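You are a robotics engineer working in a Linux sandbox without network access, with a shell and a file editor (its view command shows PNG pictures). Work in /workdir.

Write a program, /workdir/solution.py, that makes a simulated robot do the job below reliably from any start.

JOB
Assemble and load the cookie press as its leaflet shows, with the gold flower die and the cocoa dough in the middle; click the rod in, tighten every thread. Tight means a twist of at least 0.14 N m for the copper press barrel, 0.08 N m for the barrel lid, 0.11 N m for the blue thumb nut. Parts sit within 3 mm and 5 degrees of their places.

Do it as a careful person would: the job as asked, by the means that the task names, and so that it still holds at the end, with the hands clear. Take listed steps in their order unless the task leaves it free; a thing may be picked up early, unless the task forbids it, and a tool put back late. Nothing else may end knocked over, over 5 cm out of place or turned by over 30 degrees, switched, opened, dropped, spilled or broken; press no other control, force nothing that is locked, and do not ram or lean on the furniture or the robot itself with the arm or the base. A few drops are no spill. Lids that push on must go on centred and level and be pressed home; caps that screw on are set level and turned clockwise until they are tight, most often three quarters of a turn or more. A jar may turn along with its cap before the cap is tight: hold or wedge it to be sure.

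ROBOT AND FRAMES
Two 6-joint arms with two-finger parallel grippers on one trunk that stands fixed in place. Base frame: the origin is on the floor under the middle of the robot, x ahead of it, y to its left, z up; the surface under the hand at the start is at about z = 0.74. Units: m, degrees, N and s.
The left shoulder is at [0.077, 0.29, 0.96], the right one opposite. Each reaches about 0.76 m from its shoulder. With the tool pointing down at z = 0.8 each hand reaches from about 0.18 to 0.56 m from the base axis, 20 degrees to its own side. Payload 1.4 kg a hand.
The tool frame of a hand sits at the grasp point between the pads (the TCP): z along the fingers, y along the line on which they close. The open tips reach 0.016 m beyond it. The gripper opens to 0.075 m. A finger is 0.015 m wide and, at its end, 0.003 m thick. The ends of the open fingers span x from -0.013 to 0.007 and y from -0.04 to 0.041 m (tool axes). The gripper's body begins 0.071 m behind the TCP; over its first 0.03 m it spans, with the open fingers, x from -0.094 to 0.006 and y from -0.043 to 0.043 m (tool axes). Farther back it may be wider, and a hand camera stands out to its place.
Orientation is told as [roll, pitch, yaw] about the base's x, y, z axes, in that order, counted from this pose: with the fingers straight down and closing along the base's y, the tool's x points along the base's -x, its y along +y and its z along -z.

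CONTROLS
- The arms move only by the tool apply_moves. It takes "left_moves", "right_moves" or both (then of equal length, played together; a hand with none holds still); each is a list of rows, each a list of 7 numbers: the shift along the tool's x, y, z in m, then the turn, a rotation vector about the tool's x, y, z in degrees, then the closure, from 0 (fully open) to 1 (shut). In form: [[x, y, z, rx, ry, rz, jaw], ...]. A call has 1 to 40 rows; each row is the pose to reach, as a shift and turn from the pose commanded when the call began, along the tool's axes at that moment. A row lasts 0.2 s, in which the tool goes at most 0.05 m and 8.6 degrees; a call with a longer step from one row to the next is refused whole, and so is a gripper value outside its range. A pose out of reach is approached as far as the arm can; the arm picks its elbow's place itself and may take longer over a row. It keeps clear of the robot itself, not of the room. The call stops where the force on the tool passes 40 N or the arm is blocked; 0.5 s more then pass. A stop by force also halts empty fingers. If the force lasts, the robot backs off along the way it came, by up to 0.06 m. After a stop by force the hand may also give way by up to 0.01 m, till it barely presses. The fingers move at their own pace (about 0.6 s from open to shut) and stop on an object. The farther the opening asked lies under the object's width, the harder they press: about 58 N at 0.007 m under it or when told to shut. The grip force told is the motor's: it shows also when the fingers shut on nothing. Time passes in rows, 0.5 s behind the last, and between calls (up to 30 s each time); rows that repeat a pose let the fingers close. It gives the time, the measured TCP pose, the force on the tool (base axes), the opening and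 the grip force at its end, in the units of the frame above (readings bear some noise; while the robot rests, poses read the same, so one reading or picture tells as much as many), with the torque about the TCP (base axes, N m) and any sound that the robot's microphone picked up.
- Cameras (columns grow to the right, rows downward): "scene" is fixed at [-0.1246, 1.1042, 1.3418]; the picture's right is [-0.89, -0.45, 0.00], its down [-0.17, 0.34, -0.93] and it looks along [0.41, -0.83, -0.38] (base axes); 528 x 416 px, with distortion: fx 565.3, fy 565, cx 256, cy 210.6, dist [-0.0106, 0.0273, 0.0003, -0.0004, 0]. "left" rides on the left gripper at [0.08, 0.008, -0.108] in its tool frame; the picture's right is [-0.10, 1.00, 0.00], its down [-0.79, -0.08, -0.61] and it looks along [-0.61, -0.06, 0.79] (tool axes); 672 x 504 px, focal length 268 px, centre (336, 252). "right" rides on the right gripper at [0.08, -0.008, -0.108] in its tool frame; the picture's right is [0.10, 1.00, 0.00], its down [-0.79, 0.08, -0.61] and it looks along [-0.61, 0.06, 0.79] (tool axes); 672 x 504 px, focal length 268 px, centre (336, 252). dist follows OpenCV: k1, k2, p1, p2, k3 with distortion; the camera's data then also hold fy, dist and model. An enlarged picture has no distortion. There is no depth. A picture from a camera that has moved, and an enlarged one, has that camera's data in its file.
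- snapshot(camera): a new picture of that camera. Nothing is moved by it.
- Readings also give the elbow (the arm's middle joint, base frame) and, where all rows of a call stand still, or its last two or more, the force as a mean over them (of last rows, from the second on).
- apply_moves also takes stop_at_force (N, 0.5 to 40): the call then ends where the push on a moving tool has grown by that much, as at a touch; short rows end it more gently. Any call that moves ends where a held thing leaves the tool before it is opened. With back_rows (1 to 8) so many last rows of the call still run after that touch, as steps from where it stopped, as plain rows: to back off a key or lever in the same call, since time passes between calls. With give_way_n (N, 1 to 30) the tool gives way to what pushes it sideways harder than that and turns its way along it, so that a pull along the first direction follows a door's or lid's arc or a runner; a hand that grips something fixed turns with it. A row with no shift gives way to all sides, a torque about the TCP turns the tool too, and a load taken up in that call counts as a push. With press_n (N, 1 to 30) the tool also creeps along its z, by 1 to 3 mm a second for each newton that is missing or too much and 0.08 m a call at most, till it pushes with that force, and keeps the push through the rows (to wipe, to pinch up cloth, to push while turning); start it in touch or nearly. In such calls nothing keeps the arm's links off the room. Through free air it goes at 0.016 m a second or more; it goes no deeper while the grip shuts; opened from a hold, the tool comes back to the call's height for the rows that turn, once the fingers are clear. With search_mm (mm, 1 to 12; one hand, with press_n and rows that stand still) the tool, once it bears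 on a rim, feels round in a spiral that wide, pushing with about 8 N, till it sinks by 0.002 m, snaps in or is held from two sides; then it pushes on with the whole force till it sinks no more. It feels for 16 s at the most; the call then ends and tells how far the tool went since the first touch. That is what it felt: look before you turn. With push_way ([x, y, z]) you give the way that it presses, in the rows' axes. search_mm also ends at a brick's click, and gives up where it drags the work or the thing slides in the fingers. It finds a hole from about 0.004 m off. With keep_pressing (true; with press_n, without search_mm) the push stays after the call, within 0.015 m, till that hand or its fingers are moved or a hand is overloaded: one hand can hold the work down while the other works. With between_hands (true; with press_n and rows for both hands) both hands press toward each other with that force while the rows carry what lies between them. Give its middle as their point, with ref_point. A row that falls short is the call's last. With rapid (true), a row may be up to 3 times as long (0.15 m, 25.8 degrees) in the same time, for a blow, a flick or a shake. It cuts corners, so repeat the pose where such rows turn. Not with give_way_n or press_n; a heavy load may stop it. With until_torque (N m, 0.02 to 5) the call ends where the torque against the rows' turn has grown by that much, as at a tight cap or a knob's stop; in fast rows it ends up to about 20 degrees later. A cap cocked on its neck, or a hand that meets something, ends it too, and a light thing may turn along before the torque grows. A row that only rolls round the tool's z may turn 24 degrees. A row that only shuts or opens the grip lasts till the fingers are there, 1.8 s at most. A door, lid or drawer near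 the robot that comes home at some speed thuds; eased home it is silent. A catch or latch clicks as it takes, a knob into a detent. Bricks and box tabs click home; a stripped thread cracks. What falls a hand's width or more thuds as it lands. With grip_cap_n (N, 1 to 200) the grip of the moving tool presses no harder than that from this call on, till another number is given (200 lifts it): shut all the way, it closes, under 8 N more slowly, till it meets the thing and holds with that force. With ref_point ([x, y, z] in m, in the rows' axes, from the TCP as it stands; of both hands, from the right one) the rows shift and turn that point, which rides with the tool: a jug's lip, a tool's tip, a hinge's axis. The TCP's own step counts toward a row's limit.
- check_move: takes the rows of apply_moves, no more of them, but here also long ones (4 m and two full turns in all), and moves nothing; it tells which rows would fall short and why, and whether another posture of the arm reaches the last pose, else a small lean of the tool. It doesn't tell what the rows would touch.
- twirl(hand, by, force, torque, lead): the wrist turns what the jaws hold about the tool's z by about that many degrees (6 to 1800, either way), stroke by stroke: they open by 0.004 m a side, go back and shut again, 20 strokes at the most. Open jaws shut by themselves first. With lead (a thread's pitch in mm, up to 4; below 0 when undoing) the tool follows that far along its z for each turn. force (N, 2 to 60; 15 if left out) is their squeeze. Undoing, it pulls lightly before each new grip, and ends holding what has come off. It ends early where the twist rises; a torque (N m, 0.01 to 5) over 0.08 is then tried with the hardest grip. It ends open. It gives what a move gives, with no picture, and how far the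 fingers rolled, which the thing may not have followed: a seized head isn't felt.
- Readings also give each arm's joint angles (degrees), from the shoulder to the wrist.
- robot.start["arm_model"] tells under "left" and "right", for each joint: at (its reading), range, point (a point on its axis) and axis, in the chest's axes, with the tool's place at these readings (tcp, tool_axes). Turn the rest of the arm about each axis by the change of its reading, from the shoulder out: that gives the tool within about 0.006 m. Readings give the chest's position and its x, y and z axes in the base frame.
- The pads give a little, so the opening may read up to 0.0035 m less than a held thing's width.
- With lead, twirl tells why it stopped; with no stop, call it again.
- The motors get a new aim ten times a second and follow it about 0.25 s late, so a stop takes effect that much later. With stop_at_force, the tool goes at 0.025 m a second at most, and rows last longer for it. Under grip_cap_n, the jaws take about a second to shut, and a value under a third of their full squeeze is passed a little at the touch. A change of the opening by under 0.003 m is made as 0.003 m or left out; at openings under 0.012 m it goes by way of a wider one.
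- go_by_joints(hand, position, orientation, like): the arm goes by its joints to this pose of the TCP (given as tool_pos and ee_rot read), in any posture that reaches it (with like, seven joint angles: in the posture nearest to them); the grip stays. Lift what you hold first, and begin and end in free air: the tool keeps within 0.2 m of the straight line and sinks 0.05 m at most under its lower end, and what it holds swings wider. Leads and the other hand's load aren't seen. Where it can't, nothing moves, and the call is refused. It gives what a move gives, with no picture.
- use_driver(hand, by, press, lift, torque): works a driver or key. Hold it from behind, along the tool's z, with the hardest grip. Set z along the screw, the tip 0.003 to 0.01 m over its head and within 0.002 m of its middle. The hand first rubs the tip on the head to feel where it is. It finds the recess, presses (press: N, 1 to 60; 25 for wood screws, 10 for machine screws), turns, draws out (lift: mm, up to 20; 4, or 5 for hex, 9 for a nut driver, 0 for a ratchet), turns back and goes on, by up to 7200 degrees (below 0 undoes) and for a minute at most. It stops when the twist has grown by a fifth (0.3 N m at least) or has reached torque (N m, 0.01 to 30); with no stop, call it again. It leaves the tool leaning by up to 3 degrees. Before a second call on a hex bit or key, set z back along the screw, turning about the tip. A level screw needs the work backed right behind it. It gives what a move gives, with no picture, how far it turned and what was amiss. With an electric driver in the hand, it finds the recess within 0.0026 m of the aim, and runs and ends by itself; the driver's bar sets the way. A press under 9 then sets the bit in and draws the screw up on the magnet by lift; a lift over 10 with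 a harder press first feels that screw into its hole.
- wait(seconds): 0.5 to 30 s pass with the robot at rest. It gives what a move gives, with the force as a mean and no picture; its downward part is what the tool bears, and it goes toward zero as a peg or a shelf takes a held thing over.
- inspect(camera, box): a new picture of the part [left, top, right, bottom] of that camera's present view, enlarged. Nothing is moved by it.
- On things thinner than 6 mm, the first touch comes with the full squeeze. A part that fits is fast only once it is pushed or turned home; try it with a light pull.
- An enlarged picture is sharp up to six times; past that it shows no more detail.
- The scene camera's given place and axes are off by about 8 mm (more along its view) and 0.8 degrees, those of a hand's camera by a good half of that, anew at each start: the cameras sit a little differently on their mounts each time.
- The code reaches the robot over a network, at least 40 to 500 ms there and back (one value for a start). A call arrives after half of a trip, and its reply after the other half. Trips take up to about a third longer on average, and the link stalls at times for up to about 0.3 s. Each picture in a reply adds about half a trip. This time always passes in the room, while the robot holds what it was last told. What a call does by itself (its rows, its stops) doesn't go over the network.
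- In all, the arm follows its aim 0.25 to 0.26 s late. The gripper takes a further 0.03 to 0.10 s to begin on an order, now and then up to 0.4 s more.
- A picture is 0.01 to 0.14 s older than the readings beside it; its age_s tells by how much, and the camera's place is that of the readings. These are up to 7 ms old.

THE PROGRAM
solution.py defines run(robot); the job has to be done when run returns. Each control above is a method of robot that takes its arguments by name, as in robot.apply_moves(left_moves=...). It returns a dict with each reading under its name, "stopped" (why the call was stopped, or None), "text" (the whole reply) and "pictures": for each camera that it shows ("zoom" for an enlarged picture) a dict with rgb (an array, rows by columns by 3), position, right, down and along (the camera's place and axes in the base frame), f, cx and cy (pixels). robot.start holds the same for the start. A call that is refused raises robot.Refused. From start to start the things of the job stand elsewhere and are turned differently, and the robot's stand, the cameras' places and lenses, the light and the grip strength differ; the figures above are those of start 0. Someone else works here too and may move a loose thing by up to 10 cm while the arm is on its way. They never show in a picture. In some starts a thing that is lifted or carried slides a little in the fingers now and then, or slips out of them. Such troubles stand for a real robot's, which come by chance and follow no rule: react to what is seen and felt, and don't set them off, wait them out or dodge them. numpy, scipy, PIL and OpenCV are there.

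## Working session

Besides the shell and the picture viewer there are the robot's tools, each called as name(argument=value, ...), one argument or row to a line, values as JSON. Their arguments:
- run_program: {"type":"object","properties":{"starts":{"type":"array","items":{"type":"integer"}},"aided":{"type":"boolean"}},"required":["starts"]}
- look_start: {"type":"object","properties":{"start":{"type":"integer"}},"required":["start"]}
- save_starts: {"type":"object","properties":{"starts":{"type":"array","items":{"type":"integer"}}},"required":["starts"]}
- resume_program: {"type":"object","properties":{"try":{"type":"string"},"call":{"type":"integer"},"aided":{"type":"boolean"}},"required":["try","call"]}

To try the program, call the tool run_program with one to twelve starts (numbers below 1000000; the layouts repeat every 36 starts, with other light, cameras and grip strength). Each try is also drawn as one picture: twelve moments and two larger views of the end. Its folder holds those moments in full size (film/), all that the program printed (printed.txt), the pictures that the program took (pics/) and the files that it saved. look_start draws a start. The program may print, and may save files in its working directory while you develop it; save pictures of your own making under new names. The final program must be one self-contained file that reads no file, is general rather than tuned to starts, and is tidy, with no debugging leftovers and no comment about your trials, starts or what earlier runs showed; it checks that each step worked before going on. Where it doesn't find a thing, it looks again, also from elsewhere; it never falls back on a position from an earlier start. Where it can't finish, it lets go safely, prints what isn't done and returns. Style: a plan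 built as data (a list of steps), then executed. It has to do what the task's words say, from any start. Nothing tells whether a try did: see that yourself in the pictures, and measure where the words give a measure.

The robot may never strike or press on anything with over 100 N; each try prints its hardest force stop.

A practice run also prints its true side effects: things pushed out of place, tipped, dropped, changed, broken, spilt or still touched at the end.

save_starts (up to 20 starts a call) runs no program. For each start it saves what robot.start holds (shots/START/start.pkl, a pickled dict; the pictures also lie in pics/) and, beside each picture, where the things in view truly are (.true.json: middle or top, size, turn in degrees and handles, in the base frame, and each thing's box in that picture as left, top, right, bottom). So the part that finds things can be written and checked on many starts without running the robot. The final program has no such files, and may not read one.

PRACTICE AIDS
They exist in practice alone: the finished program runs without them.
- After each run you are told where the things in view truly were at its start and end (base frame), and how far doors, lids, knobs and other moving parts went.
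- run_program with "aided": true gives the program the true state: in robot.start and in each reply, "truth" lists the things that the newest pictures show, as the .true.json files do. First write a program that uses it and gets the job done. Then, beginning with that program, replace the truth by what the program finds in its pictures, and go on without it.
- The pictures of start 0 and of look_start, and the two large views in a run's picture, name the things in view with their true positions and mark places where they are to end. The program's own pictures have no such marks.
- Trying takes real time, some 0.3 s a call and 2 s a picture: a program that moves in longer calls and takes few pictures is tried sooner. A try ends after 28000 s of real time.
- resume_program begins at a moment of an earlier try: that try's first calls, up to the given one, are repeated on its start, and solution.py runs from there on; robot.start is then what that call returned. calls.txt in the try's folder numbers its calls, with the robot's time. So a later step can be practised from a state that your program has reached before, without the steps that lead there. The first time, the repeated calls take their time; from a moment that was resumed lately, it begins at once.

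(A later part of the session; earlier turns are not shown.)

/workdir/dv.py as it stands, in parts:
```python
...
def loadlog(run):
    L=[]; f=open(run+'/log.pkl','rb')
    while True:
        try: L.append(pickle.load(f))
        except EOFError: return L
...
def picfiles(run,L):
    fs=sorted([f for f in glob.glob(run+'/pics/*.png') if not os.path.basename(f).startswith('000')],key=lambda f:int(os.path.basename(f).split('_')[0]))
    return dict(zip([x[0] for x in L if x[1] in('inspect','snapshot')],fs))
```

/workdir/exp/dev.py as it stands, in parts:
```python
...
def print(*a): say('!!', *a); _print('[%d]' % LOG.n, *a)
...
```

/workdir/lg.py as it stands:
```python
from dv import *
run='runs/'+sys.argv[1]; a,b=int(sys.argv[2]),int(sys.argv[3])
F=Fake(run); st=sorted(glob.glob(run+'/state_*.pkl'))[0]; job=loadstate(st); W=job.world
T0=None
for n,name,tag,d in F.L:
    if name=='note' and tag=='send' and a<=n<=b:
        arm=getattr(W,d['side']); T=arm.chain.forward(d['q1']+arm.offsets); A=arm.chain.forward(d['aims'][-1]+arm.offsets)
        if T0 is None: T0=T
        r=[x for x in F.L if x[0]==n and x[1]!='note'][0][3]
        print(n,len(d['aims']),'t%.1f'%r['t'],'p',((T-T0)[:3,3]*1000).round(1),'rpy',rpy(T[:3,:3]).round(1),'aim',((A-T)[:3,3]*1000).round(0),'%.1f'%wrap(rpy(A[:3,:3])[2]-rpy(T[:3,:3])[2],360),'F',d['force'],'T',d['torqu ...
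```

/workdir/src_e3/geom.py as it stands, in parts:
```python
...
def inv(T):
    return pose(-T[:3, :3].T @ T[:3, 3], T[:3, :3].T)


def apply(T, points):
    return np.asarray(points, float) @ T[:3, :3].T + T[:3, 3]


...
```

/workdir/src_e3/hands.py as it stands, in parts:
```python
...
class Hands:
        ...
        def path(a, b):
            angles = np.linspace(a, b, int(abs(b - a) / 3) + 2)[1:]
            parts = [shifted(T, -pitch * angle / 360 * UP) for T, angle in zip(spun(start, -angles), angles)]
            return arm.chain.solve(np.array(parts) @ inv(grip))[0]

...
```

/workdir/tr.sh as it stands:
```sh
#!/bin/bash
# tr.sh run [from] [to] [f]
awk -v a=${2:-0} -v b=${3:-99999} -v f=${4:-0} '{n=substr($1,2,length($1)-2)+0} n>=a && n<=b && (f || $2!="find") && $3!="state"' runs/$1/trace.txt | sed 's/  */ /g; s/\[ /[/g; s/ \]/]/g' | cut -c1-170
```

```bash
cd /workdir && cat dv.py; cat exp/dev.py; ./tr.sh 081_start48 369 425 1; python3 lg.py 081_start48 375 422
```

```text
import sys,json,pickle,glob,os,time
for _m in open('/workdir/src/ORDER').read().split(): exec(compile(open(f'/workdir/src/{_m}.py').read(),f'/workdir/src/{_m}.py','exec'))
_s=open('/workdir/exp/dev.py').read(); exec(_s[_s.index('NAMES ='):_s.index('def tell_truth')]); exec(_s[_s.index('def draw'):_s.index('_find =')])
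from PIL import Image
np.set_printoptions(precision=2,suppress=True,linewidth=200)
def picdata(f):
    d=json.load(open(f[:-4]+'.json')); d['rgb']=np.array(Image.open(f).convert('RGB')); return d
def loadpic(f):
    d=picdata(f); p=Picture(d); p.T=camera_pose(d); p.name=f
    return p
def loadlog(run):
    L=[]; f=open(run+'/log.pkl','rb')
    while True:
        try: L.append(pickle.load(f))
        except EOFError: return L
class Fake:
    def __init__(s,run):
        s.L=loadlog(run); s.start=dict(s.L[0][3]); s.start['pictures']={h:picdata(f'{run}/pics/000_{h}.png') for h in ('left','right')}
def savemont(imgs,out='v/a.png',cols=3,scale=1):
    if scale!=1: imgs=[cv2.resize(i,None,fx=scale,fy=scale,interpolation=cv2.INTER_AREA) for i in imgs]
    h=max(i.shape[0] for i in imgs); w=max(i.shape[1] for i in imgs); rows=(len(imgs)+cols-1)//cols
    M=np.zeros((h*rows,w*cols,3),np.uint8)
    for k,i in enumerate(imgs): M[(k//cols)*h:(k//cols)*h+i.shape[0],(k%cols)*w:(k%cols)*w+i.shape[1]]=i
    Image.fromarray(M).save(out)
class Loader(pickle.Unpickler):
    def persistent_load(self, p):
        return None if p[0] in('robot','none') else PARTS[p[1]] if p[0] == 'part' else globals()[p[1]]
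def loadstate(f): return Loader(open(f,'rb')).load()[1]
def picfiles(run,L):
    fs=sorted([f for f in glob.glob(run+'/pics/*.png') if not os.path.basename(f).startswith('000')],key=lambda f:int(os.path.basename(f).split('_')[0]))
    return dict(zip([x[0] for x in L if x[1] in('inspect','snapshot')],fs))


import pickle, time, base64, zlib, os
np.set_printoptions(precision=2, suppress=True, linewidth=200)
class Logged:
    def __init__(self, robot):
        self._r = robot; self.Refused = robot.Refused; self.start = robot.start
        self._f = open('log.pkl', 'wb'); self.n = 0; self.t = 0; self.truth = robot.start.get('truth')
        self._put('start', {}, robot.start)
    def _put(self, name, kw, r):
        r = dict(r); r['pictures'] = {k: {a: b for a, b in v.items() if a != 'rgb'} for k, v in (r.get('pictures') or {}).items()}
        pickle.dump((self.n, name, kw, r), self._f); self._f.flush()
    def note(self, tag, data):
        pickle.dump((self.n, 'note', tag, data), self._f); self._f.flush()
    def __getattr__(self, name):
        f = getattr(self._r, name)
        def call(**kw):
            t0 = time.time(); r = f(**kw); r['real'] = time.time() - t0; self.n += 1; self.t = r.get('t', self.t); self._put(name, kw, r); [say('  HEARD', l) for l in r['text'].splitlines() if 'heard' in l]; r['stopped'] and say('  STOPPED', r['stopped']); self.truth = r.get('truth', self.truth); return r
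        return call
def say(*a):
    with open('trace.txt', 'a') as f: _print('[%d]' % LOG.n, *a, file=f)
_print = print
def print(*a): say('!!', *a); _print('[%d]' % LOG.n, *a)
NAMES = {'cookie press foot': 'foot', 'flower die': 'die', 'star die': 'other die', 'ribbon die': 'other die', 'honey dough round': 'honey',
         'cocoa dough round': 'cocoa', 'press piston': 'piston', 'press handle': 'handle', 'copper press barrel': 'barrel', 'piston rod': 'rod',
         'barrel lid': 'lid', 'blue thumb nut': 'nut', 'dough plate': 'plate', 'rod holder': 'rod holder', 'die holder': 'die holder'}
def true_things(truth):
    out = []; had = set()
    for t in truth:
        n = NAMES.get(t['name']); key = (t['name'], tuple(t['centre']))
        if not n or key in had: continue
        had.add(key)
        th = Thing(n); c = np.array(t['centre']); R = rot(UP * math.radians(t['yaw']))
        if n == 'barrel':
            R = R @ rot(UP * math.pi) @ rot([0, math.radians(88.5), 0]); th.T = pose([c[0], c[1], 0.7652] - 0.056 * R[:, 2], R)
        else:
            z = {'die': .76, 'other die': .76, 'honey': .7437, 'cocoa': .7437, 'rod': .748}.get(n, .74)
            th.T = pose([c[0], c[1], z], R @ rot(UP * math.pi / 2) if n == 'die holder' else R)
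        out.append(th)
    return out
def tell_truth(*names):
    LOG.snapshot(camera='scene')
    for t in LOG.truth or []:
        if NAMES.get(t['name']) in names: say('   true', NAMES[t['name']], t['centre'], 'yaw', t['yaw'], 'tilt', t.get('tilt'), t.get('foot_top_z'))
def draw(pic, solids, covers=(), img=None, col=(255, 0, 255)):
    img = pic.rgb.copy() if img is None else img
    o, P, t, g = visible_edges(pic, solids, covers, spacing=6)
    if len(o):
        for x, y in edge_pixels(pic, [T for _, T in solids], o, P, t)[0]: cv2.circle(img, (int(x * 16), int(y * 16)), 14, col, -1, cv2.LINE_AA, 4)
    return img
_find = World.find
def find(self, picture, thing, spread, *a, **kw):
    guess = kw.get('guess'); guess = self.pose_of(thing) if guess is None else guess
    fit = _find(self, picture, thing, spread, *a, **kw)
    if not hasattr(picture, 'n'): picture.n = LOG.n
    LOG.note('find', dict(n=picture.n, name=thing.name, C=picture.T, guess=guess, T=fit and fit.T, support=fit and fit.support, tool=picture.arm.tool, side=picture.arm.side, width=picture.arm.width, spread=spread))
    if fit and picture.zoom > 1.05 and not (kw.get('only') or len(a) > 3):
        picture.drawn = draw(picture, thing.solids(inv(picture.T) @ fit.T), self.covers(picture, thing), getattr(picture, 'drawn', None), (0, 255, 0) if thing.grip is not None else (255, 0, 255))
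        cv2.imwrite('fit_%03d.jpg' % picture.n, picture.drawn[..., ::-1])
        if VERBOSE: say('  find', thing.name, 'sup %.2f seen %.0f' % (fit.support, fit.seen * 1000), 'shift', (thing.middle(fit.T) - thing.middle(guess)) * 1000, 'turn', np.degrees(rotvec(fit.T[:3, :3] @ guess[:3, :3].T)))
    return fit
World.find = find
VERBOSE = True
class Saver(pickle.Pickler):
    def persistent_id(self, o):
        if isinstance(o, Logged): return ('robot',)
        if isinstance(o, (Turned, Block, Part)) :
            for k, v in globals().items():
                if v is o: return ('global', k)
            for k, v in PARTS.items():
                if v is o: return ('part', k)
        if isinstance(o, Picture): return ('none',)
        if isinstance(o, type) and globals().get(o.__name__) is o and o.__module__ == World.__module__: return ('global', o.__name__)
class Loader(pickle.Unpickler):
    def persistent_load(self, p):
        return LOG if p[0] == 'robot' else None if p[0] == 'none' else PARTS[p[1]] if p[0] == 'part' else globals()[p[1]]
def save_state(job, tag):
    with open('state_%s.pkl' % tag, 'wb') as f: Saver(f, 2).dump((LOG.n, job))
    say('== state', tag, 't %.0f real %.0f s' % (LOG.t, time.time() - T0))
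def load_state():
    import io
    n, job = Loader(io.BytesIO(zlib.decompress(base64.b64decode(STATE)))).load(); LOG.n = n
    return job
def begin(robot):
    global LOG, T0
    LOG = Logged(robot); T0 = time.time()
    return LOG
_send = Arm.send
def send(self, aims, **options):
    before = self.reading, self.aim, self.adrift
    _send(self, aims, **options)
    LOG.note('send', dict(side=self.side, q0=before[0], aim0=before[1], adrift=before[2], aims=aims, q1=self.reading, options=options, force=self.force, torque=self.torque, held=self.held and self.held.name))
Arm.send = send

def traced(cls, name, show):
    f = getattr(cls, name)
    def g(self, *a, **kw):
        r = f(self, *a, **kw)
        say(' ', name, *show(self, r, *a, **kw)); return r
    setattr(cls, name, g)
traced(Hands, 'take', lambda s, r, thing, move: (thing.name, move.arm.side, 'cost %.1f lean %.0f' % (move.cost, tilt(move.start @ move.grasp @ pose(axes=FINGERS_DOWN))), 'w %.1f f %.1f' % (move.arm.width * 1000, move.arm.squeeze),
       'grip err', (inv(thing.grip) @ inv(move.grasp))[:3, 3] * 1000, np.degrees(rotvec((inv(thing.grip) @ inv(move.grasp))[:3, :3]))))
traced(Hands, 'lower', lambda s, r, arm, start, end, step: ('from %.1f to %.1f reached %.1f' % tuple((z - TABLE) * 1000 for z in (start[2, 3], end[2, 3], s.world.pose_of(arm.held)[2, 3])), 'off', (arm.held.T - end)[:2, 3] * 1000, 'tilt %.1f' % tilt(arm.held.T), 'F', arm.force))
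traced(Hands, 'twist', lambda s, r, arm, thing, grip, angles, push, limit: (thing.name, 'asked %.0f screwed %.0f' % (angles[-1], thing.screwed), 'result', r, 'tq', arm.torque, 'F', arm.force, 'w %.1f' % (arm.width * 1000)))
traced(Hands, 'sight', lambda s, r, arm: (arm.held.name, 'shift', r * 1000, 'at', (s.world.pose_of(arm.held) - s.world.pressed[0].T)[:3, 3] * 1000))
traced(Hands, 'feel_rod', lambda s, r, arm, picture: ('pad at %.1f' % (apply(inv(arm.held.grip), PAD)[2] * 1000),))
traced(Job, 'prod', lambda s, r, die: (r,))
traced(Job, 'caught', lambda s, r, arm: (r,))
traced(Job, 'in_place', lambda s, r, thing, arm=None: (thing.name, r, (inv(s.foot.T) @ thing.T)[:3, 3] * 1000, 'tilt %.1f' % tilt(inv(s.foot.T) @ thing.T)))
traced(Planner, 'choose_site', lambda s, r: (r[0].side, s.site, [t.name for t in r[1]]))
traced(Job, 'read_square', lambda s, r, arm, rod: ('yaw %.1f' % (azimuth(rod.T[:3, 0]) % 90),))
traced(Job, 'level', lambda s, r, arm, thing: (thing.name, '%.1f' % (r * 1000), 'tilt %.1f' % tilt(thing.T)))
traced(Arm, 'flick', lambda s, r, depth, lower: ('aim z %.1f' % ((apply(s.chain.forward(s.aim + s.offsets), PALM_POINT)[2] - TABLE - 0.215) * 1000),))
def dev_run(robot, first=0, last=len(PLAN)):
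    import traceback
    robot = begin(robot)
    job = load_state() if STATE else Job(robot)
    for count, (action, name) in list(enumerate(PLAN))[first:last]:
        try:
            say('== step', count, action, name)
            job.do(action, name)
            save_state(job, '%02d' % (count + 1))
        except (Trouble, robot.Refused):
            say(traceback.format_exc())
            job.give_up()
            print('Not done from', action, name)
            return job
        except Exception:
            print(traceback.format_exc()[-900:])
            return job
    print('done t %.0f real %.0f' % (LOG.t, time.time() - T0))
    return job
[369] find piston sup 0.87 seen 276 shift [-1.34 0.81 0.71] turn [-0.12 0.93 0.]
[369] in_place piston True [-1.58 -0.46 108.96] tilt 0.2
[369] == step 9 insert rod
[371] find rod sup 0.92 seen 166 shift [1.89 -1.72 1.45] turn [-0.39 0.24 -0.03]
[375] find rod sup 0.84 seen 163 shift [1.37 0.39 -0.66] turn [-0. -0.05 -0.02]
[381] find rod sup 0.66 seen 141 shift [1.16 -1.46 -1.11] turn [0.51 0.6 -0.07]
[381] feel_rod pad at 53.6
[381] take rod left cost 5.4 lean 27 w 8.6 f 53.0 grip err [-0.53 0.22 2.33] [-0.47 -1.18 -0.04]
[383] find rod sup 0.76 seen 137 shift [0.05 -0.07 -1.09] turn [0.49 0.56 0.17]
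[383] feel_rod pad at 54.7
[384] find foot sup 0.88 seen 753 shift [1.02 0.72 1.64] turn [0.02 -0.12 -0.]
[385] find piston sup 0.84 seen 237 shift [-0.38 0.02 0.62] turn [-0.05 -0.04 1.18]
[387] find rod sup 0.72 seen 134 shift [-0.14 0.07 1.94] turn [-0.08 -0.87 -0.23]
[387] feel_rod pad at 52.7
[387] find press sup 0.69 seen 406 shift [0.17 0.05 0.86] turn [-0. -0. -0.]
[387] sight rod shift [0.17 0.06 0.86] at [0.23 0.71 145.31]
[389] find rod sup 0.72 seen 140 shift [-1.42 0.56 -1.51] turn [-0.18 -0.42 -0.19]
[389] feel_rod pad at 54.2
[389] find press sup 0.83 seen 435 shift [0.04 -0.73 0.18] turn [0. -0. -0.]
[389] sight rod shift [0.04 -0.74 0.18] at [-1.23 1.48 135.23]
[396] find rod sup 0.71 seen 142 shift [-0.08 0.06 -0.71] turn [0.73 1.89 -0.13]
[396] feel_rod pad at 55.0
[396] find press sup 0.75 seen 435 shift [0.16 0.19 0.56] turn [-0. -0.03 -0.]
[396] sight rod shift [0.08 0.2 0.56] at [-1.76 1.4 136.41]
[407] lower from 141.3 to 126.3 reached 136.5 off [-0.59 0.75] tilt 0.3 F [0.5 -0.2 1.5]
[410] find rod sup 0.69 seen 137 shift [1.08 -0.51 -0.21] turn [-0.21 -0.04 -0.09]
[410] feel_rod pad at 55.2
[411] find foot sup 0.90 seen 629 shift [-0.7 -0.63 0.06] turn [0.01 -0.07 -0.]
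[412] find piston sup 0.82 seen 246 shift [1.6 -0.88 0.11] turn [0.08 0.09 0.24]
[415] find rod sup 0.74 seen 133 shift [0.02 0.01 2.15] turn [-0.71 -2.21 -0.11]
[415] feel_rod pad at 53.0
[415] find press sup 0.63 seen 376 shift [-0.22 0.68 -0.03] turn [0.01 0.02 -0.]
[415] sight rod shift [-0.17 0.66 -0.03] at [3.87 -3.97 146.82]
[416] HEARD heard: crash
[418] find rod sup 0.66 seen 136 shift [-1.09 0.45 0.6] turn [-0.1 -0.25 -0.19]
[418] feel_rod pad at 52.4
[418] find press sup 0.48 seen 409 shift [0.56 0.14 0.91] turn [0. -0. 0.]
[418] sight rod shift [0. 0. 0.] at [2.03 -0.34 137.78]
376 1 t681.6 p [0. 0. 0.] rpy [ -0.1 -27.4 -31.8] aim [ 0. -2. -0.] -0.2 F [-1.6  0.1  0.1] T [0.01 0.04 0.06] w25.6 
377 1 t683.0 p [-1.4 -2.2  0.1] rpy [ -1.  -27.4 -31.7] aim [-2. -0. -2.] -0.2 F [ 1.9 -1.2 -0.8] T [0.05 0.03 0.03] w25.6 
378 1 t684.1 p [-1.6 -2.3 -0.1] rpy [ -1.  -27.4 -31.8] aim [-0. -0. -1.] 0.0 F [ 0.2 -0.5  0.3] T [ 0.04  0.01 -0.01] w25.6 
379 2 t685.6 p [-1.5 -2.3 -0. ] rpy [ -0.9 -27.4 -31.8] aim [-0. -0. -1.] 0.0 F [0.28 0.29 0.04] T [ 0.04  0.05 -0.01] w8.6 
380 8 t688.2 p [-3.1 -0.5 42.7] rpy [ -0.9 -26.3 -31.8] aim [ 4. -2. 15.] 0.1 F [-0.8  0.6 -2.2] T [-0.02 -0.03  0.02] w8.6 
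382 19 t694.6 p [-205.4  193.3  169.9] rpy [ -0.2 -28.1 -15.1] aim [0. 2. 2.] 0.7 F [ 0.9 -0.9  0.5] T [ 0.04  0.02 -0.05] w8.6 
386 6 t700.0 p [-198.8  209.2  139.4] rpy [ -1.  -28.5 -14.6] aim [ 1. -0. -3.] -0.3 F [ 0.6 -1.8 -0.1] T [-0.03  0.02  0.05] w8.6 
388 3 t703.8 p [-198.5  208.6  131. ] rpy [ -1.  -28.1 -14.5] aim [ 1. -0. -3.] 0.2 F [-0.5  0.5 -0.2] T [ 0.    0.03 -0.03] w8.6 
390 1 t707.3 p [-198.5  208.8  135.3] rpy [ -1.1 -29.  -14.3] aim [ 2. -1.  4.] 0.5 F [ 0.8 -0.1 -1.9] T [ 0.01 -0.04  0.02] w8.6 
391 1 t708.5 p [-198.2  208.9  133.8] rpy [ -1.1 -28.9 -14.3] aim [ 3. -2. -2.] 0.1 F [-0.6  0.1  0.7] T [ 0.04  0.03 -0.02] w8.6 
392 1 t709.6 p [-198.4  209.1  133.4] rpy [ -1.2 -28.9 -14.2] aim [ 1. -2.  2.] -0.0 F [ 0.7  0.2 -1. ] T [ 0.   -0.03  0.03] w8.6 
393 1 t710.8 p [-198.3  209.   133.3] rpy [ -1.2 -28.9 -14.2] aim [ 1. -2.  2.] 0.1 F [0.7 0.  0.9] T [ 0.08  0.03 -0.02] w8.6 
394 1 t711.9 p [-198.4  209.   133.3] rpy [ -1.2 -28.9 -14.2] aim [ 1. -2.  1.] 0.1 F [ 1.2 -0.5 -0.1] T [0.03 0.05 0.02] w8.6 
395 1 t713.0 p [-198.2  208.8  133.4] rpy [ -1.2 -28.9 -14.2] aim [ 1. -2.  1.] 0.1 F [ 2.5 -1.   0.8] T [ 0.01  0.06 -0.01] w8.6 
397 1 t716.3 p [-197.8  208.6  136.5] rpy [ -1.3 -29.6 -13.9] aim [ 3. -2.  4.] 0.3 F [ 1.3 -0.1  0.7] T [0.02 0.04 0.01] w8.6 
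398 1 t717.7 p [-197.5  208.5  133.5] rpy [ -1.5 -29.  -13.9] aim [ 3. -2. -1.] 0.1 F [-0.7  0.1  0.9] T [0.06 0.09 0.05] w8.6 
399 1 t719.0 p [-198.4  209.2  136.5] rpy [ -1.3 -29.7 -13.9] aim [ 3. -2.  4.] 0.0 F [-0.3  0.  -1.4] T [-0.03  0.01 -0.01] w8.6 
400 1 t720.1 p [-198.   208.9  133.5] rpy [ -1.6 -29.2 -14. ] aim [ 3. -3. -1.] 0.2 F [-2.6  0.  -0.1] T [0.04 0.03 0.08] w8.6 
401 1 t721.4 p [-197.9  209.1  133.6] rpy [ -1.7 -29.2 -13.6] aim [ 4. -2.  2.] 0.3 F [-1.1 -0.7 -0.2] T [ 0.05  0.05 -0.01] w8.6 
402 1 t722.6 p [-197.9  208.9  133.6] rpy [ -1.7 -29.3 -13.8] aim [ 4. -2.  2.] -0.4 F [ 0.2 -0.3 -0.1] T [0.03 0.07 0.02] w8.6 
403 2 t724.0 p [-198.1  209.5  129.8] rpy [ -1.7 -29.  -13.8] aim [ 1. -1. -2.] 0.0 F [-0.3 -1.   0.4] T [0.02 0.07 0.03] w8.6 
404 2 t725.3 p [-198.1  209.6  130.2] rpy [ -1.7 -29.1 -13.8] aim [ 2. -1.  2.] -0.0 F [ 1.1 -0.2  0.2] T [0.03 0.04 0.01] w8.6 
405 3 t727.0 p [-198.4  209.2  130.2] rpy [ -1.7 -29.3 -13.9] aim [ 2. -2.  1.] -0.2 F [ 1.9 -0.2  1.9] T [0.05 0.19 0.04] w8.6 
406 4 t728.9 p [-198.   209.5  129.5] rpy [ -1.8 -29.5 -13.8] aim [ 1. -1. -8.] -0.0 F [-1.  -0.1  5.9] T [0.06 0.22 0.02] w8.6 
407 1 t730.0 p [-198.1  209.3  129.9] rpy [ -1.7 -29.5 -13.8] aim [ 2. -1.  1.] 0.0 F [ 0.5 -0.2  1.5] T [ 0.02  0.   -0.01] w8.6 
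408 3 t731.5 p [-197.6  209.3  138.9] rpy [ -1.8 -29.5 -13.8] aim [ 2. -1.  8.] -0.0 F [ 0.   0.2 -2.4] T [ 0.02 -0.01  0.01] w8.6 
409 4 t733.3 p [-198.9  192.4  172.6] rpy [ -1.6 -30.2 -14. ] aim [ 1. -1.  8.] 0.2 F [ 0.6  1.7 -1.4] T [ 0.   -0.04 -0.06] w8.6 
413 6 t739.0 p [-196.5  205.6  140.7] rpy [ -1.5 -29.3 -14. ] aim [ 1.  1. -3.] -0.2 F [-1.2  0.3  2.5] T [0.01 0.07 0.06] w8.6 
414 2 t740.6 p [-196.   205.   140.1] rpy [ -1.3 -29.5 -14. ] aim [ 1.  1. -7.] 0.1 F [ 1.  -0.4  5.4] T [-0.04  0.19 -0.03] w8.6 
416 3 t744.5 p [-194.2  207.4  130.6] rpy [ -0.8 -26.9 -13.9] aim [2. 2. 0.] -0.4 F [-2.   0.  -0.7] T [-0.01  0.01 -0.03] w8.6 heard: crash
417 1 t745.6 p [-194.3  206.9  130.7] rpy [ -0.9 -26.9 -14. ] aim [ 1. -1.  1.] -0.0 F [-1.4 -0.2 -0.9] T [0.   0.03 0.05] w8.6 
419 2 t749.0 p [-194.3  206.9  128.4] rpy [ -0.9 -26.9 -14. ] aim [ 0. -0. -4.] -0.1 F [-0.5 -0.3  1. ] T [0.03 0.03 0.  ] w8.6 
420 2 t750.4 p [-194.8  207.4  126.2] rpy [ -0.9 -26.8 -14. ] aim [ 1. -0. -4.] -0.1 F [-0.5 -0.6  0.7] T [0.03 0.02 0.01] w8.6 
421 2 t751.9 p [-195.   207.3  123.7] rpy [ -0.9 -26.8 -14. ] aim [ 1.  0. -3.] -0.1 F [ 0.4 -0.5  0.5] T [-0.01  0.04 -0.02] w8.6 
422 2 t753.2 p [-195.2  207.3  121.6] rpy [ -0.9 -26.8 -14. ] aim [ 1.  0. -3.] -0.1 F [-0.1 -0.6  0.8] T [ 0.03  0.02 -0.02] w8.6 
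```

```bash
cd /workdir && cat fm.py; cat src/edges.py; sed -n 1,125p src/world.py
```

```text
import sys,glob
from PIL import Image
run=sys.argv[1]; ims=[]
for a in sys.argv[2:]:
    f=glob.glob(f'runs/{run}/fit_{int(a):03d}.jpg')+glob.glob(f'runs/{run}/pics/{int(a):03d}_*.png') if not a.startswith('p') else glob.glob(f'runs/{run}/pics/{int(a[1:]):03d}_*.png')
    ims.append(Image.open(f[0]).convert('RGB').resize((672,504)))
c=2 if len(ims)<=4 else 3; r=(len(ims)+c-1)//c; c=min(c,len(ims))
M=Image.new('RGB',(672*c,504*r))
for k,i in enumerate(ims): M.paste(i,(k%c*672,k//c*504))
if c==3: M=M.resize((1500,int(M.height*1500/M.width)))
M.save('v/a.png')


class Picture:
    """One picture with its pinhole data. Points are given in the camera's frame."""

    def __init__(self, data):
        self.rgb = np.asarray(data["rgb"])[..., :3]
        self.f, self.centre = data["f"], np.array([data["cx"], data["cy"]]) - 0.5
        self.size = np.array(self.rgb.shape[1::-1])
        self.zoom = self.f / 267.6
        self.maps, self.grain = {}, None

    @functools.lru_cache(maxsize=2)
    def smooth(self):
        return cv2.GaussianBlur(self.rgb.astype(np.float32), (0, 0), 0.8)

    @functools.lru_cache(maxsize=2)
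    def edge_ways(self):
        """Each pixel's edge as a vector at twice its angle, near 1 long where it stands out from the grain."""
        gx, gy = (cv2.Sobel(self.smooth(), cv2.CV_32F, dx, 1 - dx, scale=1 / 8) for dx in (1, 0))
        xx, yy, xy = (cv2.transform(a * b, np.ones((1, 3))) for a, b in ((gx, gx), (gy, gy), (gx, gy)))
        self.grain = max(math.sqrt(np.median((xx + yy)[::3, ::3])), 0.9)
        return np.dstack([xx - yy, 2 * xy]) / (xx + yy + (3 * self.grain + 1.5) ** 2)[..., None]

    def project(self, points):
        return self.f * points[..., :2] / np.maximum(points[..., 2:], 1e-3) + self.centre

    def rays(self, pixels):
        flat = (np.asarray(pixels, float) - self.centre) / self.f
        return np.concatenate([flat, np.ones(flat.shape[:-1] + (1,))], -1)

    def shows(self, pixels, margin=3):
        return np.all((pixels >= margin) & (pixels < self.size - margin - 1), -1)

    def hides(self, pixels):
        """Which pixels show the camera's own hand."""
        mask = np.zeros(self.rgb.shape[:2], np.uint8)
        for shape, T in self.hand:
            cv2.fillConvexPoly(mask, cv2.convexHull(np.int32(self.project(apply(T, shape.corners)))), 1)
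        return self.sample(cv2.dilate(mask, np.ones((9, 9), np.uint8)), pixels) > 0

    def sample(self, image, pixels):
        pixels = pixels.astype(np.float32)
        return cv2.remap(image, pixels[..., 0], pixels[..., 1], cv2.INTER_LINEAR, borderMode=cv2.BORDER_REPLICATE)

    def contrast(self, pixels, normals, reach):
        """Strength of the colour change along each normal, in half-pixel steps out to +-reach."""
        steps = np.arange(-2 * reach - 2, 2 * reach + 3) / 2
        colour = self.sample(self.smooth(), pixels[:, None] + steps[None, :, None] * normals[:, None])
        return steps[2:-2], np.linalg.norm(colour[:, 4:] - colour[:, :-4], axis=-1) / 2


class Turned:
    """A solid of revolution about z. The section runs anticlockwise in (r, z), in mm.

    rings and walls name the corners and the sides of the section that show as edges; soft rings show in outline only."""

    def __init__(self, section, rings, walls, soft=()):
        self.section = np.array(section, float) / 1000
        self.rings, self.walls, self.soft = list(rings) + list(soft), walls, soft
        self.radius, self.height = self.section.max(0)
        hull = spatial.ConvexHull(np.vstack([self.section, self.section * [-1, 1]]))
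        self.faces = hull.equations[hull.equations[:, 0] > -1e-9]
        self.corners = np.array([(r * math.cos(a), r * math.sin(a), z) for r, z in hull.points[hull.vertices] if r > 0
                                 for a in np.arange(10) * math.pi / 5])

    def distance(self, points):
        flat = np.stack([np.hypot(points[..., 0], points[..., 1]), points[..., 2]], -1)
        return (flat @ self.faces[:, :2].T + self.faces[:, 2]).max(-1)

    def outline(self, eye, spacing):
        points, tangents, groups = [], [], []
        for i in self.rings:
            r, z = self.section[i]
            count = max(16, int(2 * math.pi * r / spacing))
            a = np.arange(count) * 2 * math.pi / count
            if i in self.soft:
                out = eye[0] * np.cos(a) + eye[1] * np.sin(a) - r
                facing = [dz * out - dr * (eye[2] - z) for dr, dz in np.diff(self.section[i - 1:i + 2], axis=0)]
                a = a[facing[0] * facing[1] < 0]
            points.append(np.stack([r * np.cos(a), r * np.sin(a), np.full(len(a), z)], 1))
            tangents.append(np.stack([-np.sin(a), np.cos(a), np.zeros(len(a))], 1))
            groups.append(np.full(len(a), i))
        for i in self.walls:
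            (r0, z0), (r1, z1) = self.section[i], self.section[i + 1]
            cosine = (r0 + (r1 - r0) / (z1 - z0) * (eye[2] - z0)) / max(np.hypot(eye[0], eye[1]), 1e-6)
            if abs(cosine) < 1:
                count = max(2, int(math.hypot(r1 - r0, z1 - z0) / spacing))
                for a in math.atan2(eye[1], eye[0]) + np.array([1, -1]) * math.acos(cosine):
                    p0, p1 = (np.array([r * math.cos(a), r * math.sin(a), z]) for r, z in ((r0, z0), (r1, z1)))
                    points.append(p0 + (np.arange(count)[:, None] + 0.5) / count * (p1 - p0))
                    tangents.append(np.tile(unit(p1 - p0), (count, 1)))
                    groups.append(np.full(count, 100 + i))
        return np.concatenate(points), np.concatenate(tangents), np.concatenate(groups)

    def hides(self, points, eye):
        """Which points the solid hides from the eye."""
        way = unit(eye - points)
        far = np.linalg.norm(eye - points, axis=1)
        a0 = np.sum(way[:, :2] ** 2, 1)
        b0 = np.sum(way[:, :2] * points[:, :2], 1)
        c0 = np.sum(points[:, :2] ** 2, 1)
        hidden = np.zeros(len(points), bool)
        with np.errstate(all="ignore"):
            for (r0, z0), (r1, z1) in zip(self.section, np.roll(self.section, -1, 0)):
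                if abs(z1 - z0) < 1e-6:
                    t = (z0 - points[:, 2]) / way[:, 2]
                    r = np.sqrt(a0 * t * t + 2 * b0 * t + c0)
                    hidden |= (t > 6e-4) & (t < far) & (r > min(r0, r1)) & (r < max(r0, r1))
                    continue
                slope = (r1 - r0) / (z1 - z0)
                r, dr = r0 + slope * (points[:, 2] - z0), slope * way[:, 2]
                a, b, c = a0 - dr * dr, b0 - r * dr, c0 - r * r
                root = np.sqrt(b * b - a * c)
                for t in ((-b - root) / a, (-b + root) / a):
                    z = points[:, 2] + t * way[:, 2]
                    hidden |= (t > 6e-4) & (t < far) & (z > min(z0, z1)) & (z < max(z0, z1))
        return hidden


class Block:
    """The convex hull of some corners, with the straight lines on it that show as edges, in mm."""

    def __init__(self, corners, lines=()):
        self.corners = np.array(corners, float) / 1000
        self.faces = np.unique(spatial.ConvexHull(self.corners).equations.round(9), axis=0)
        self.lines = np.array(lines, float).reshape(-1, 2, 3) / 1000
        self.radius = np.linalg.norm(self.corners[:, :2], axis=1).max()
        self.height = self.corners[:, 2].max()

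    def distance(self, points):
        return (points @ self.faces[:, :3].T + self.faces[:, 3]).max(-1)

    def outline(self, eye, spacing):
        points, tangents = [np.zeros((0, 3))], [np.zeros((0, 3))]
        for a, b in self.lines:
            count = max(1, int(np.linalg.norm(b - a) / spacing))
            points.append(a + (np.arange(count)[:, None] + 0.5) / count * (b - a))
            tangents.append(np.tile(unit(b - a), (count, 1)))
        points = np.concatenate(points)
        return points, np.concatenate(tangents), np.zeros(len(points), int)

    def hides(self, points, eye):
        with np.errstate(all="ignore"):
            rate = unit(eye - points) @ self.faces[:, :3].T
            t = -(points @ self.faces[:, :3].T + self.faces[:, 3]) / rate
        enter = np.where(rate < 0, t, 0).max(1)
        leave = np.where(rate > 0, t, np.inf).min(1)
        return (leave > np.maximum(enter, 0) + 6e-4) & (enter < np.linalg.norm(eye - points, axis=1))


class Lines(Block):
    """Edges that hide nothing."""

    def hides(self, points, eye):
        return np.zeros(len(points), bool)


def prism(plan, bottom, top, marks=(), uprights=False, floor=True):
    """An upright block over a convex plan; marks are further outlines on its top."""
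    loops = [np.c_[loop, np.full(len(loop), z)] for loop, z in [(plan, bottom), (plan, top)] + [(m, top) for m in marks]]
    lines = [pair for loop in loops[0 if floor else 1:] for pair in zip(loop, np.roll(loop, -1, 0))]
    return Block(np.vstack(loops[:2]), lines + (list(zip(loops[0], loops[1])) if uprights else []))


def visible_edges(picture, solids, covers=(), spacing=5.0):
    """Edge points of (shape, pose) pairs that the picture shows: (owner, point, tangent, group)."""
    found = []
    for k, (shape, T) in enumerate(solids):
        points, tangents, groups = shape.outline(inv(T)[:3, 3], spacing * max(T[2, 3], 0.03) / picture.f)
        seen = apply(T, points)
        keep = np.flatnonzero(picture.shows(picture.project(seen)) & (seen[:, 2] > 0.02))
        for other, place in list(solids) + list(covers):
            back = inv(place)
            keep = keep[~other.hides(apply(back, seen[keep]), back[:3, 3])]
        found.append((np.full(len(keep), k), points[keep], tangents[keep], groups[keep]))
    return [np.concatenate(column) for column in zip(*found)]


def edge_pixels(picture, poses, owner, points, tangents):
    """Where edge points fall in the picture, and their normals there."""
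    T = np.asarray(poses)[owner]
    seen = np.einsum("nij,nj->ni", T[:, :3, :3], points) + T[:, :3, 3]
    pixels = picture.project(seen)
    along = picture.project(seen + 1e-4 * np.einsum("nij,nj->ni", T[:, :3, :3], tangents)) - pixels
    return pixels, unit(np.stack([along[:, 1], -along[:, 0] + 1e-12], 1))


def nearest_edges(picture, pixels, normals, reach):
    """Offset of the likeliest edge along each normal, and how sure it is (0 to 1)."""
    steps, strength = picture.contrast(pixels, normals, reach + 1)
    left, middle, right = strength[:, :-2], strength[:, 1:-1], strength[:, 2:]
    peak = (middle >= left) & (middle > right)
    merit = np.where(peak, middle / (middle + 12) * np.exp(-0.5 * (steps[1:-1] / (0.7 * reach)) ** 2), 0)
    best = merit.argmax(1)
    rows = np.arange(len(best))
    l, m, r = left[rows, best], middle[rows, best], right[rows, best]
    offset = steps[1:-1][best] + 0.25 * (l - r) / np.minimum(l - 2 * m + r, -1e-6)
    sure = np.clip((m - 1.6 * picture.grain) / (2 * picture.grain + 3), 0, 1) * (merit[rows, best] > 0)
    offset = np.where(sure > 0, offset, 0)
    return offset, sure * picture.shows(pixels + offset[:, None] * normals)


class Fit:
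    """A pose found in a picture. support is the share of the expected edges that are there."""

    def __init__(self, T, support, seen, doubt):
        self.T, self.support, self.seen, self.doubt = T, support, seen, doubt
        self.merit = support - 0.006 * doubt


def best_of(fits):
    return max(filter(None, fits), key=lambda fit: fit.merit, default=None)


def likely_shifts(picture, solids, covers, frame, spread, count):
    """Shifts (in the frame's axes) at which the outline of the solids matches the picture best."""
    poses = [T for _, T in solids]
    owner, points, tangents, _ = visible_edges(picture, solids, covers, 3.0)
    if len(owner) < 12:
        return []
    few = np.linspace(0, len(owner) - 1, min(len(owner), 140)).astype(int)
    owner, points, tangents = owner[few], points[few], tangents[few]
    pixels, normals = edge_pixels(picture, poses, owner, points, tangents)
    ways = np.stack([normals[:, 0] ** 2 - normals[:, 1] ** 2, 2 * normals[:, 0] * normals[:, 1]], 1)
    seen = np.einsum("nij,nj->ni", np.array(poses)[owner, :3, :3], points) + np.array(poses)[owner, :3, 3]
    motion = np.stack([picture.project(seen + 1e-4 * axis * s) - pixels for axis, s in zip(frame[:3, :3].T, spread)], -1) / 1e-4
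    rates, axes = np.linalg.eigh(np.einsum("nik,nil->kl", motion, motion) / len(motion))
    rates = np.sqrt(np.maximum(rates, 1e-9))
    step = max(1.5, 3 * rates.max() / 16)
    grid = [np.linspace(-3, 3, 2 * n + 1) if n else np.zeros(1) for n in np.rint(3 * rates / step).astype(int)]
    tries = np.stack(np.meshgrid(*grid, indexing="ij"), -1).reshape(-1, 3)
    tries = tries[np.sum(tries ** 2, 1) <= 9.5]
    shifts = tries @ axes.T * spread
    field = cv2.GaussianBlur(picture.edge_ways(), (0, 0), 0.55 * step) * max(1.0, step / 3)
    at = picture.project(seen + (shifts @ frame[:3, :3].T)[:, None])
    score = np.einsum("tnk,nk->t", picture.sample(field, at), ways) / len(ways) - 0.005 * np.sum(tries ** 2, 1)
    best = []
    while len(best) < count and score.max() > -1:
        k = score.argmax()
        best.append((shifts[k], step))
        score[np.linalg.norm((tries - tries[k]) * rates, axis=1) < 2.5 * step] = -2
    return best


def locate(picture, body, guess, frame, spread, covers=(), count=3):
    """Fit a rigid body, a list of (shape, pose), to the picture's edges.

    guess is its likely pose; spread gives how far it may be off along and about the axes of frame."""
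    spread = np.asarray(spread, float)

    def placed(x):
        T = frame @ pose(x[:3], rot(x[3:])) @ inv(frame) @ guess
        return T, [(shape, T @ at) for shape, at in body]

    fits = []
    for shift, step in likely_shifts(picture, placed(np.zeros(6))[1], covers, frame, spread[:3], count):
        x = np.r_[shift, np.zeros(3)]
        reaches = [int(r) for r in np.rint(np.geomspace(max(2 * step, 2 + picture.zoom), 2, 7))] + [2, 2]
        for k, reach in enumerate(reaches):
            T, solids = placed(x)
            poses = [at for _, at in solids]
            if k in (0, 4):
                owner, points, tangents, _ = visible_edges(picture, solids, covers, 3.0)
            if len(owner) < 12:
                break
            pixels, normals = edge_pixels(picture, poses, owner, points, tangents)
            offset, sure = nearest_edges(picture, pixels, normals, reach)
            weight = sure / (1 + (offset / (0.3 * reach)) ** 2)
            seen = np.einsum("nij,nj->ni", np.array(poses)[owner, :3, :3], points) + np.array(poses)[owner, :3, 3]
            pull = np.c_[normals, -np.sum(normals * seen[:, :2], 1) / seen[:, 2]] * picture.f / seen[:, 2:]
            J = np.hstack([pull @ frame[:3, :3], np.cross(seen - apply(frame, x[:3]), pull) @ frame[:3, :3]])
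            noise = (0.2 * reach) ** 2 + (6e-5 * picture.f / seen[:, 2].mean()) ** 2
            weight = weight / noise * min(0.5, 60 / len(weight))
            H = J.T @ (weight[:, None] * J) + np.diag(spread ** -2)
            x = x + np.linalg.solve(H, J.T @ (weight * offset) - x / spread ** 2)
        else:
            near = math.hypot(0.85, 1.8e-4 * picture.f / seen[:, 2].mean())
            support = np.mean(sure * np.exp(-0.5 * (offset / near) ** 2))
            fits.append(Fit(placed(x)[0], support, 3.0 * len(owner) * seen[:, 2].mean() / picture.f, np.sum((x / spread) ** 2)))
    return best_of(fits)


LIFTS = np.radians([(0, -8, 0, 4, 0, 0), (0, -8, -8, 12, 0, 0), (0, -18, 0, 6, 0, 0), (0, -18, -14, 20, 0, 0), (0, -30, 0, 5, 0, 0),
                    (0, -30, -20, 20, 0, 0), (0, -45, -10, 10, 0, 0)])


class Thing:
    """Something on the table: a list of (shape, pose) pairs and the pose T of the whole."""

    def __init__(self, name, T=None, shapes=None):
        self.name, self.T = name, T
        self.body = [(shape, np.eye(4)) for shape in shapes or SHAPES[name]]
        self.grip, self.screwed = None, 0.0

    def solids(self, T=None):
        T = self.T if T is None else T
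        return [(shape, T @ at) for shape, at in self.body]

    def corners(self, T=None):
        return np.vstack([apply(at, shape.corners) for shape, at in self.solids(T)])

    def middle(self, T=None):
        corners = self.corners(T)
        return (corners.min(0) + corners.max(0)) / 2

    def distance(self, points):
        return np.min([shape.distance(apply(inv(at), points)) for shape, at in self.solids()], 0)


class World:
    """What the robot knows of the table, and moves that keep clear of it."""

    def __init__(self, robot):
        self.robot = robot
        self.left, self.right = self.arms = [Arm(robot, "left"), Arm(robot, "right")]
        self.things, self.pressed = [], []
        self.shelf = Thing("shelf", np.eye(4))
        self.table = None

    def named(self, name):
        return next(thing for thing in self.things if thing.name == name)

    def heard(self, sound):
        return any(sound in arm.heard for arm in self.arms)

    def on_press(self, point, within=0.03):
        return bool(self.pressed) and np.linalg.norm((point - self.pressed[0].T[:3, 3])[:2]) < within

    def top(self):
        """How high the press reaches."""
        return max(thing.corners()[:, 2].max() for thing in self.pressed)

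    def move(self, thing, T):
        """Note a thing's new pose; the foot takes along what is built on it."""
        for rider in self.pressed[1:] if thing.name == "foot" else []:
            rider.T = T @ inv(thing.T) @ rider.T
        thing.T = T

    def press(self):
        """The foot and all that is built on it, as one thing."""
        whole = Thing("press", self.pressed[0].T, [FOOT])
        whole.body = [(shape, inv(whole.T) @ T) for thing in self.pressed for shape, T in thing.solids()]
        return whole

    def inside(self, points):
        """How far the points lie within the table's outline."""
        return -(points[..., :2] @ self.table[:, :2].T + self.table[:, 2]).max(-1)

    def ground(self, thing, point):
        """The height above the table at which a thing would stand at a point."""
        for bed in self.standing():
            if bed.name in BEDS.get(thing.name, ()) and bed.distance(np.r_[point[:2], TABLE + 0.002]) < 0:
                return BEDS[thing.name][bed.name]
        return 0.0

    def other(self, arm):
        return self.right if arm is self.left else self.left

    def standing(self):
        return [thing for thing in self.things if thing.T is not None and thing.grip is None]

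    def clearance(self, arm, q, width=None, ignore=(), alone=False):
        """Least distance of the arm from everything else for each posture in q; alone leaves out its load and the other arm."""
        centres, radii = arm.balls(q, width)
        guard = np.r_[radii[:-9] + 0.02, radii[-9] + 0.002]
        room = np.minimum((centres[..., 2] - radii - TABLE + 0.006).min(-1), (self.shelf.distance(centres[..., :-8, :]) - guard).min(-1))
        if not alone:
            room = np.minimum(room, self.apart(arm, q, width, self.other(arm).q) - 0.005)
        if arm.held and not alone:
            tool = arm.chain.forward(q)
            corners = np.einsum("...ij,nj->...ni", tool[..., :3, :3], arm.held.corners(arm.held.grip)) + tool[..., None, :3, 3]
            room = np.minimum(room, corners[..., 2].min(-1) - TABLE + 0.01)
            centres, radii = np.concatenate([centres, corners], -2), np.r_[radii, np.zeros(corners.shape[-2])]
        for thing in self.standing():
            corners = thing.corners()
            near = np.all((centres > corners.min(0) - 0.08) & (centres < corners.max(0) + 0.08), -1)
            if thing not in ignore and near.any():
                distance = np.full(near.shape, 0.08)
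                distance[near] = thing.distance(centres[near])
                room = np.minimum(room, (distance - radii).min(-1))
        return room

    def apart(self, arm, q, width, others):
        """Least distance of the arm from the other one, whose joint angles are given."""
        (mine, radii), (theirs, sizes) = arm.balls(q, width), self.other(arm).balls(others)
        distance = np.linalg.norm(mine[..., radii > 0.003, None, :] - theirs[sizes > 0.003], axis=-1)
        return (distance - radii[radii > 0.003, None] - sizes[sizes > 0.003]).min((-1, -2))

    def ways_up(self, arm, q):
        """Joint paths that lift the hand from a posture, the lowest first: straight up, or by raising the arm."""
        ways = [np.array([q, np.clip(q + lift, arm.chain.low + 0.03, arm.chain.high - 0.03)]) for lift in LIFTS]
        path, room = arm.chain.solve(np.array([shifted(arm.chain.forward(q), height * UP) for height in np.arange(1, 9) * 0.03]))
        ways += [np.vstack([q, path[:count]]) for count in (2, 4, 6, 8) if room[:count].min() > 0.03]
        return [q[None]] + sorted(ways, key=lambda way: arm.chain.forward(way[-1])[2, 3])

    def travel(self, arm, goal, speed=0.035):
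        """Go to a pose by the joints, rising over whatever is in the way."""
        end, room = arm.chain.solve(goal)
        if room < -0.02:
            raise Trouble(f"the {arm.side} arm cannot reach there")
        ends = self.clearance(arm, np.array([arm.q, end]))
        ups, downs = self.ways_up(arm, arm.q), self.ways_up(arm, end)
        best = np.inf, None
        for a, b in sorted(np.ndindex(len(ups), len(downs)), key=lambda ab: (max(ab), sum(ab))):
            via = np.vstack([ups[a], downs[b][::-1]])
```

```bash
cd /workdir && python3 fm.py 081_start48 375 381 383 387 410 415
```

```text
(no output)
```

View /workdir/v/a.png

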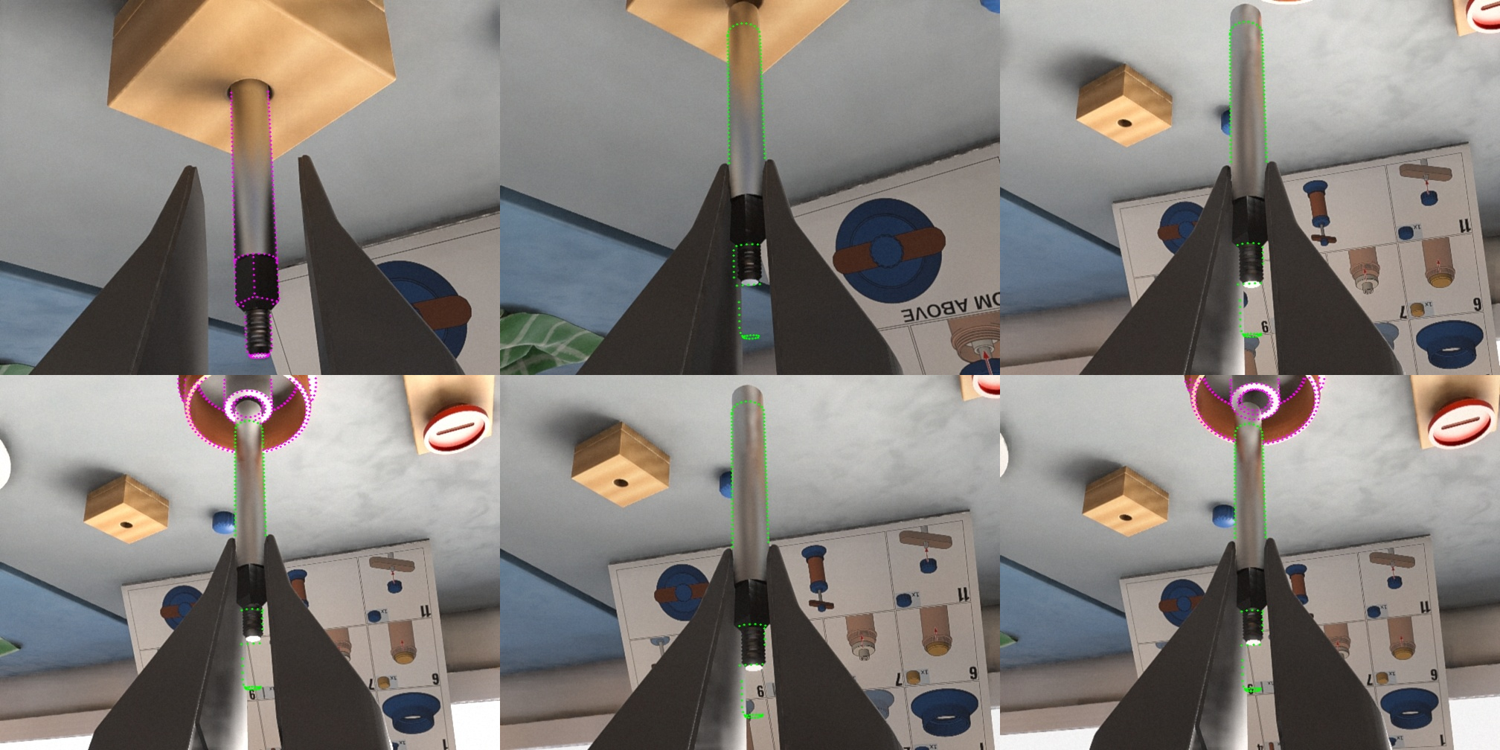

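```bash
cd /workdir && ls runs | sed 's/_start.*//' | sort | uniq -c | tail -32 | tr '\n' ' '; cat > t80.py <<'EOF'
from dv import *
import sys
out=[]
for run in sorted(glob.glob('runs/0[5-9]*')):
    if not os.path.exists(run+'/log.pkl'): continue
    try: L=loadlog(run)
    except Exception as e: continue
    F=[x for x in L if x[1]=='note' and x[2]=='find' and x[3]['name']=='rod']
    if not F: continue
    try: files=picfiles(run,L)
    except Exception: continue
    seen=set()
    for x in F:
        d=x[3]
        if d['n'] in seen or d['T'] is None or d['width']>0.011 or d['n'] not in files: continue
        if np.linalg.norm(apply(inv(d['T']),d['tool'][:3,3])[:2])>0.02: continue
        seen.add(d['n'])
        out.append((run,d['n'],files[d['n']],d['C'],d['T'],d['tool'],d['support']))
pickle.dump(out,open('rodpics.pkl','wb')); print(len(out),len({o[0] for o in out}))
EOF
time python3 t80.py
```

```text
      1 050       1 051       1 052       1 053       1 054       1 055       1 056       1 057       1 058      12 059       3 060       1 061       1 062       1 063       1 064       1 065       1 066       6 067       1 068       1 069      12 070       8 071       9 072       8 073       2 074       1 075       1 076       1 077       8 078       8 079       3 080       8 081 123 23
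real	0m3.682s
user	0m3.624s
sys	0m0.172s
```

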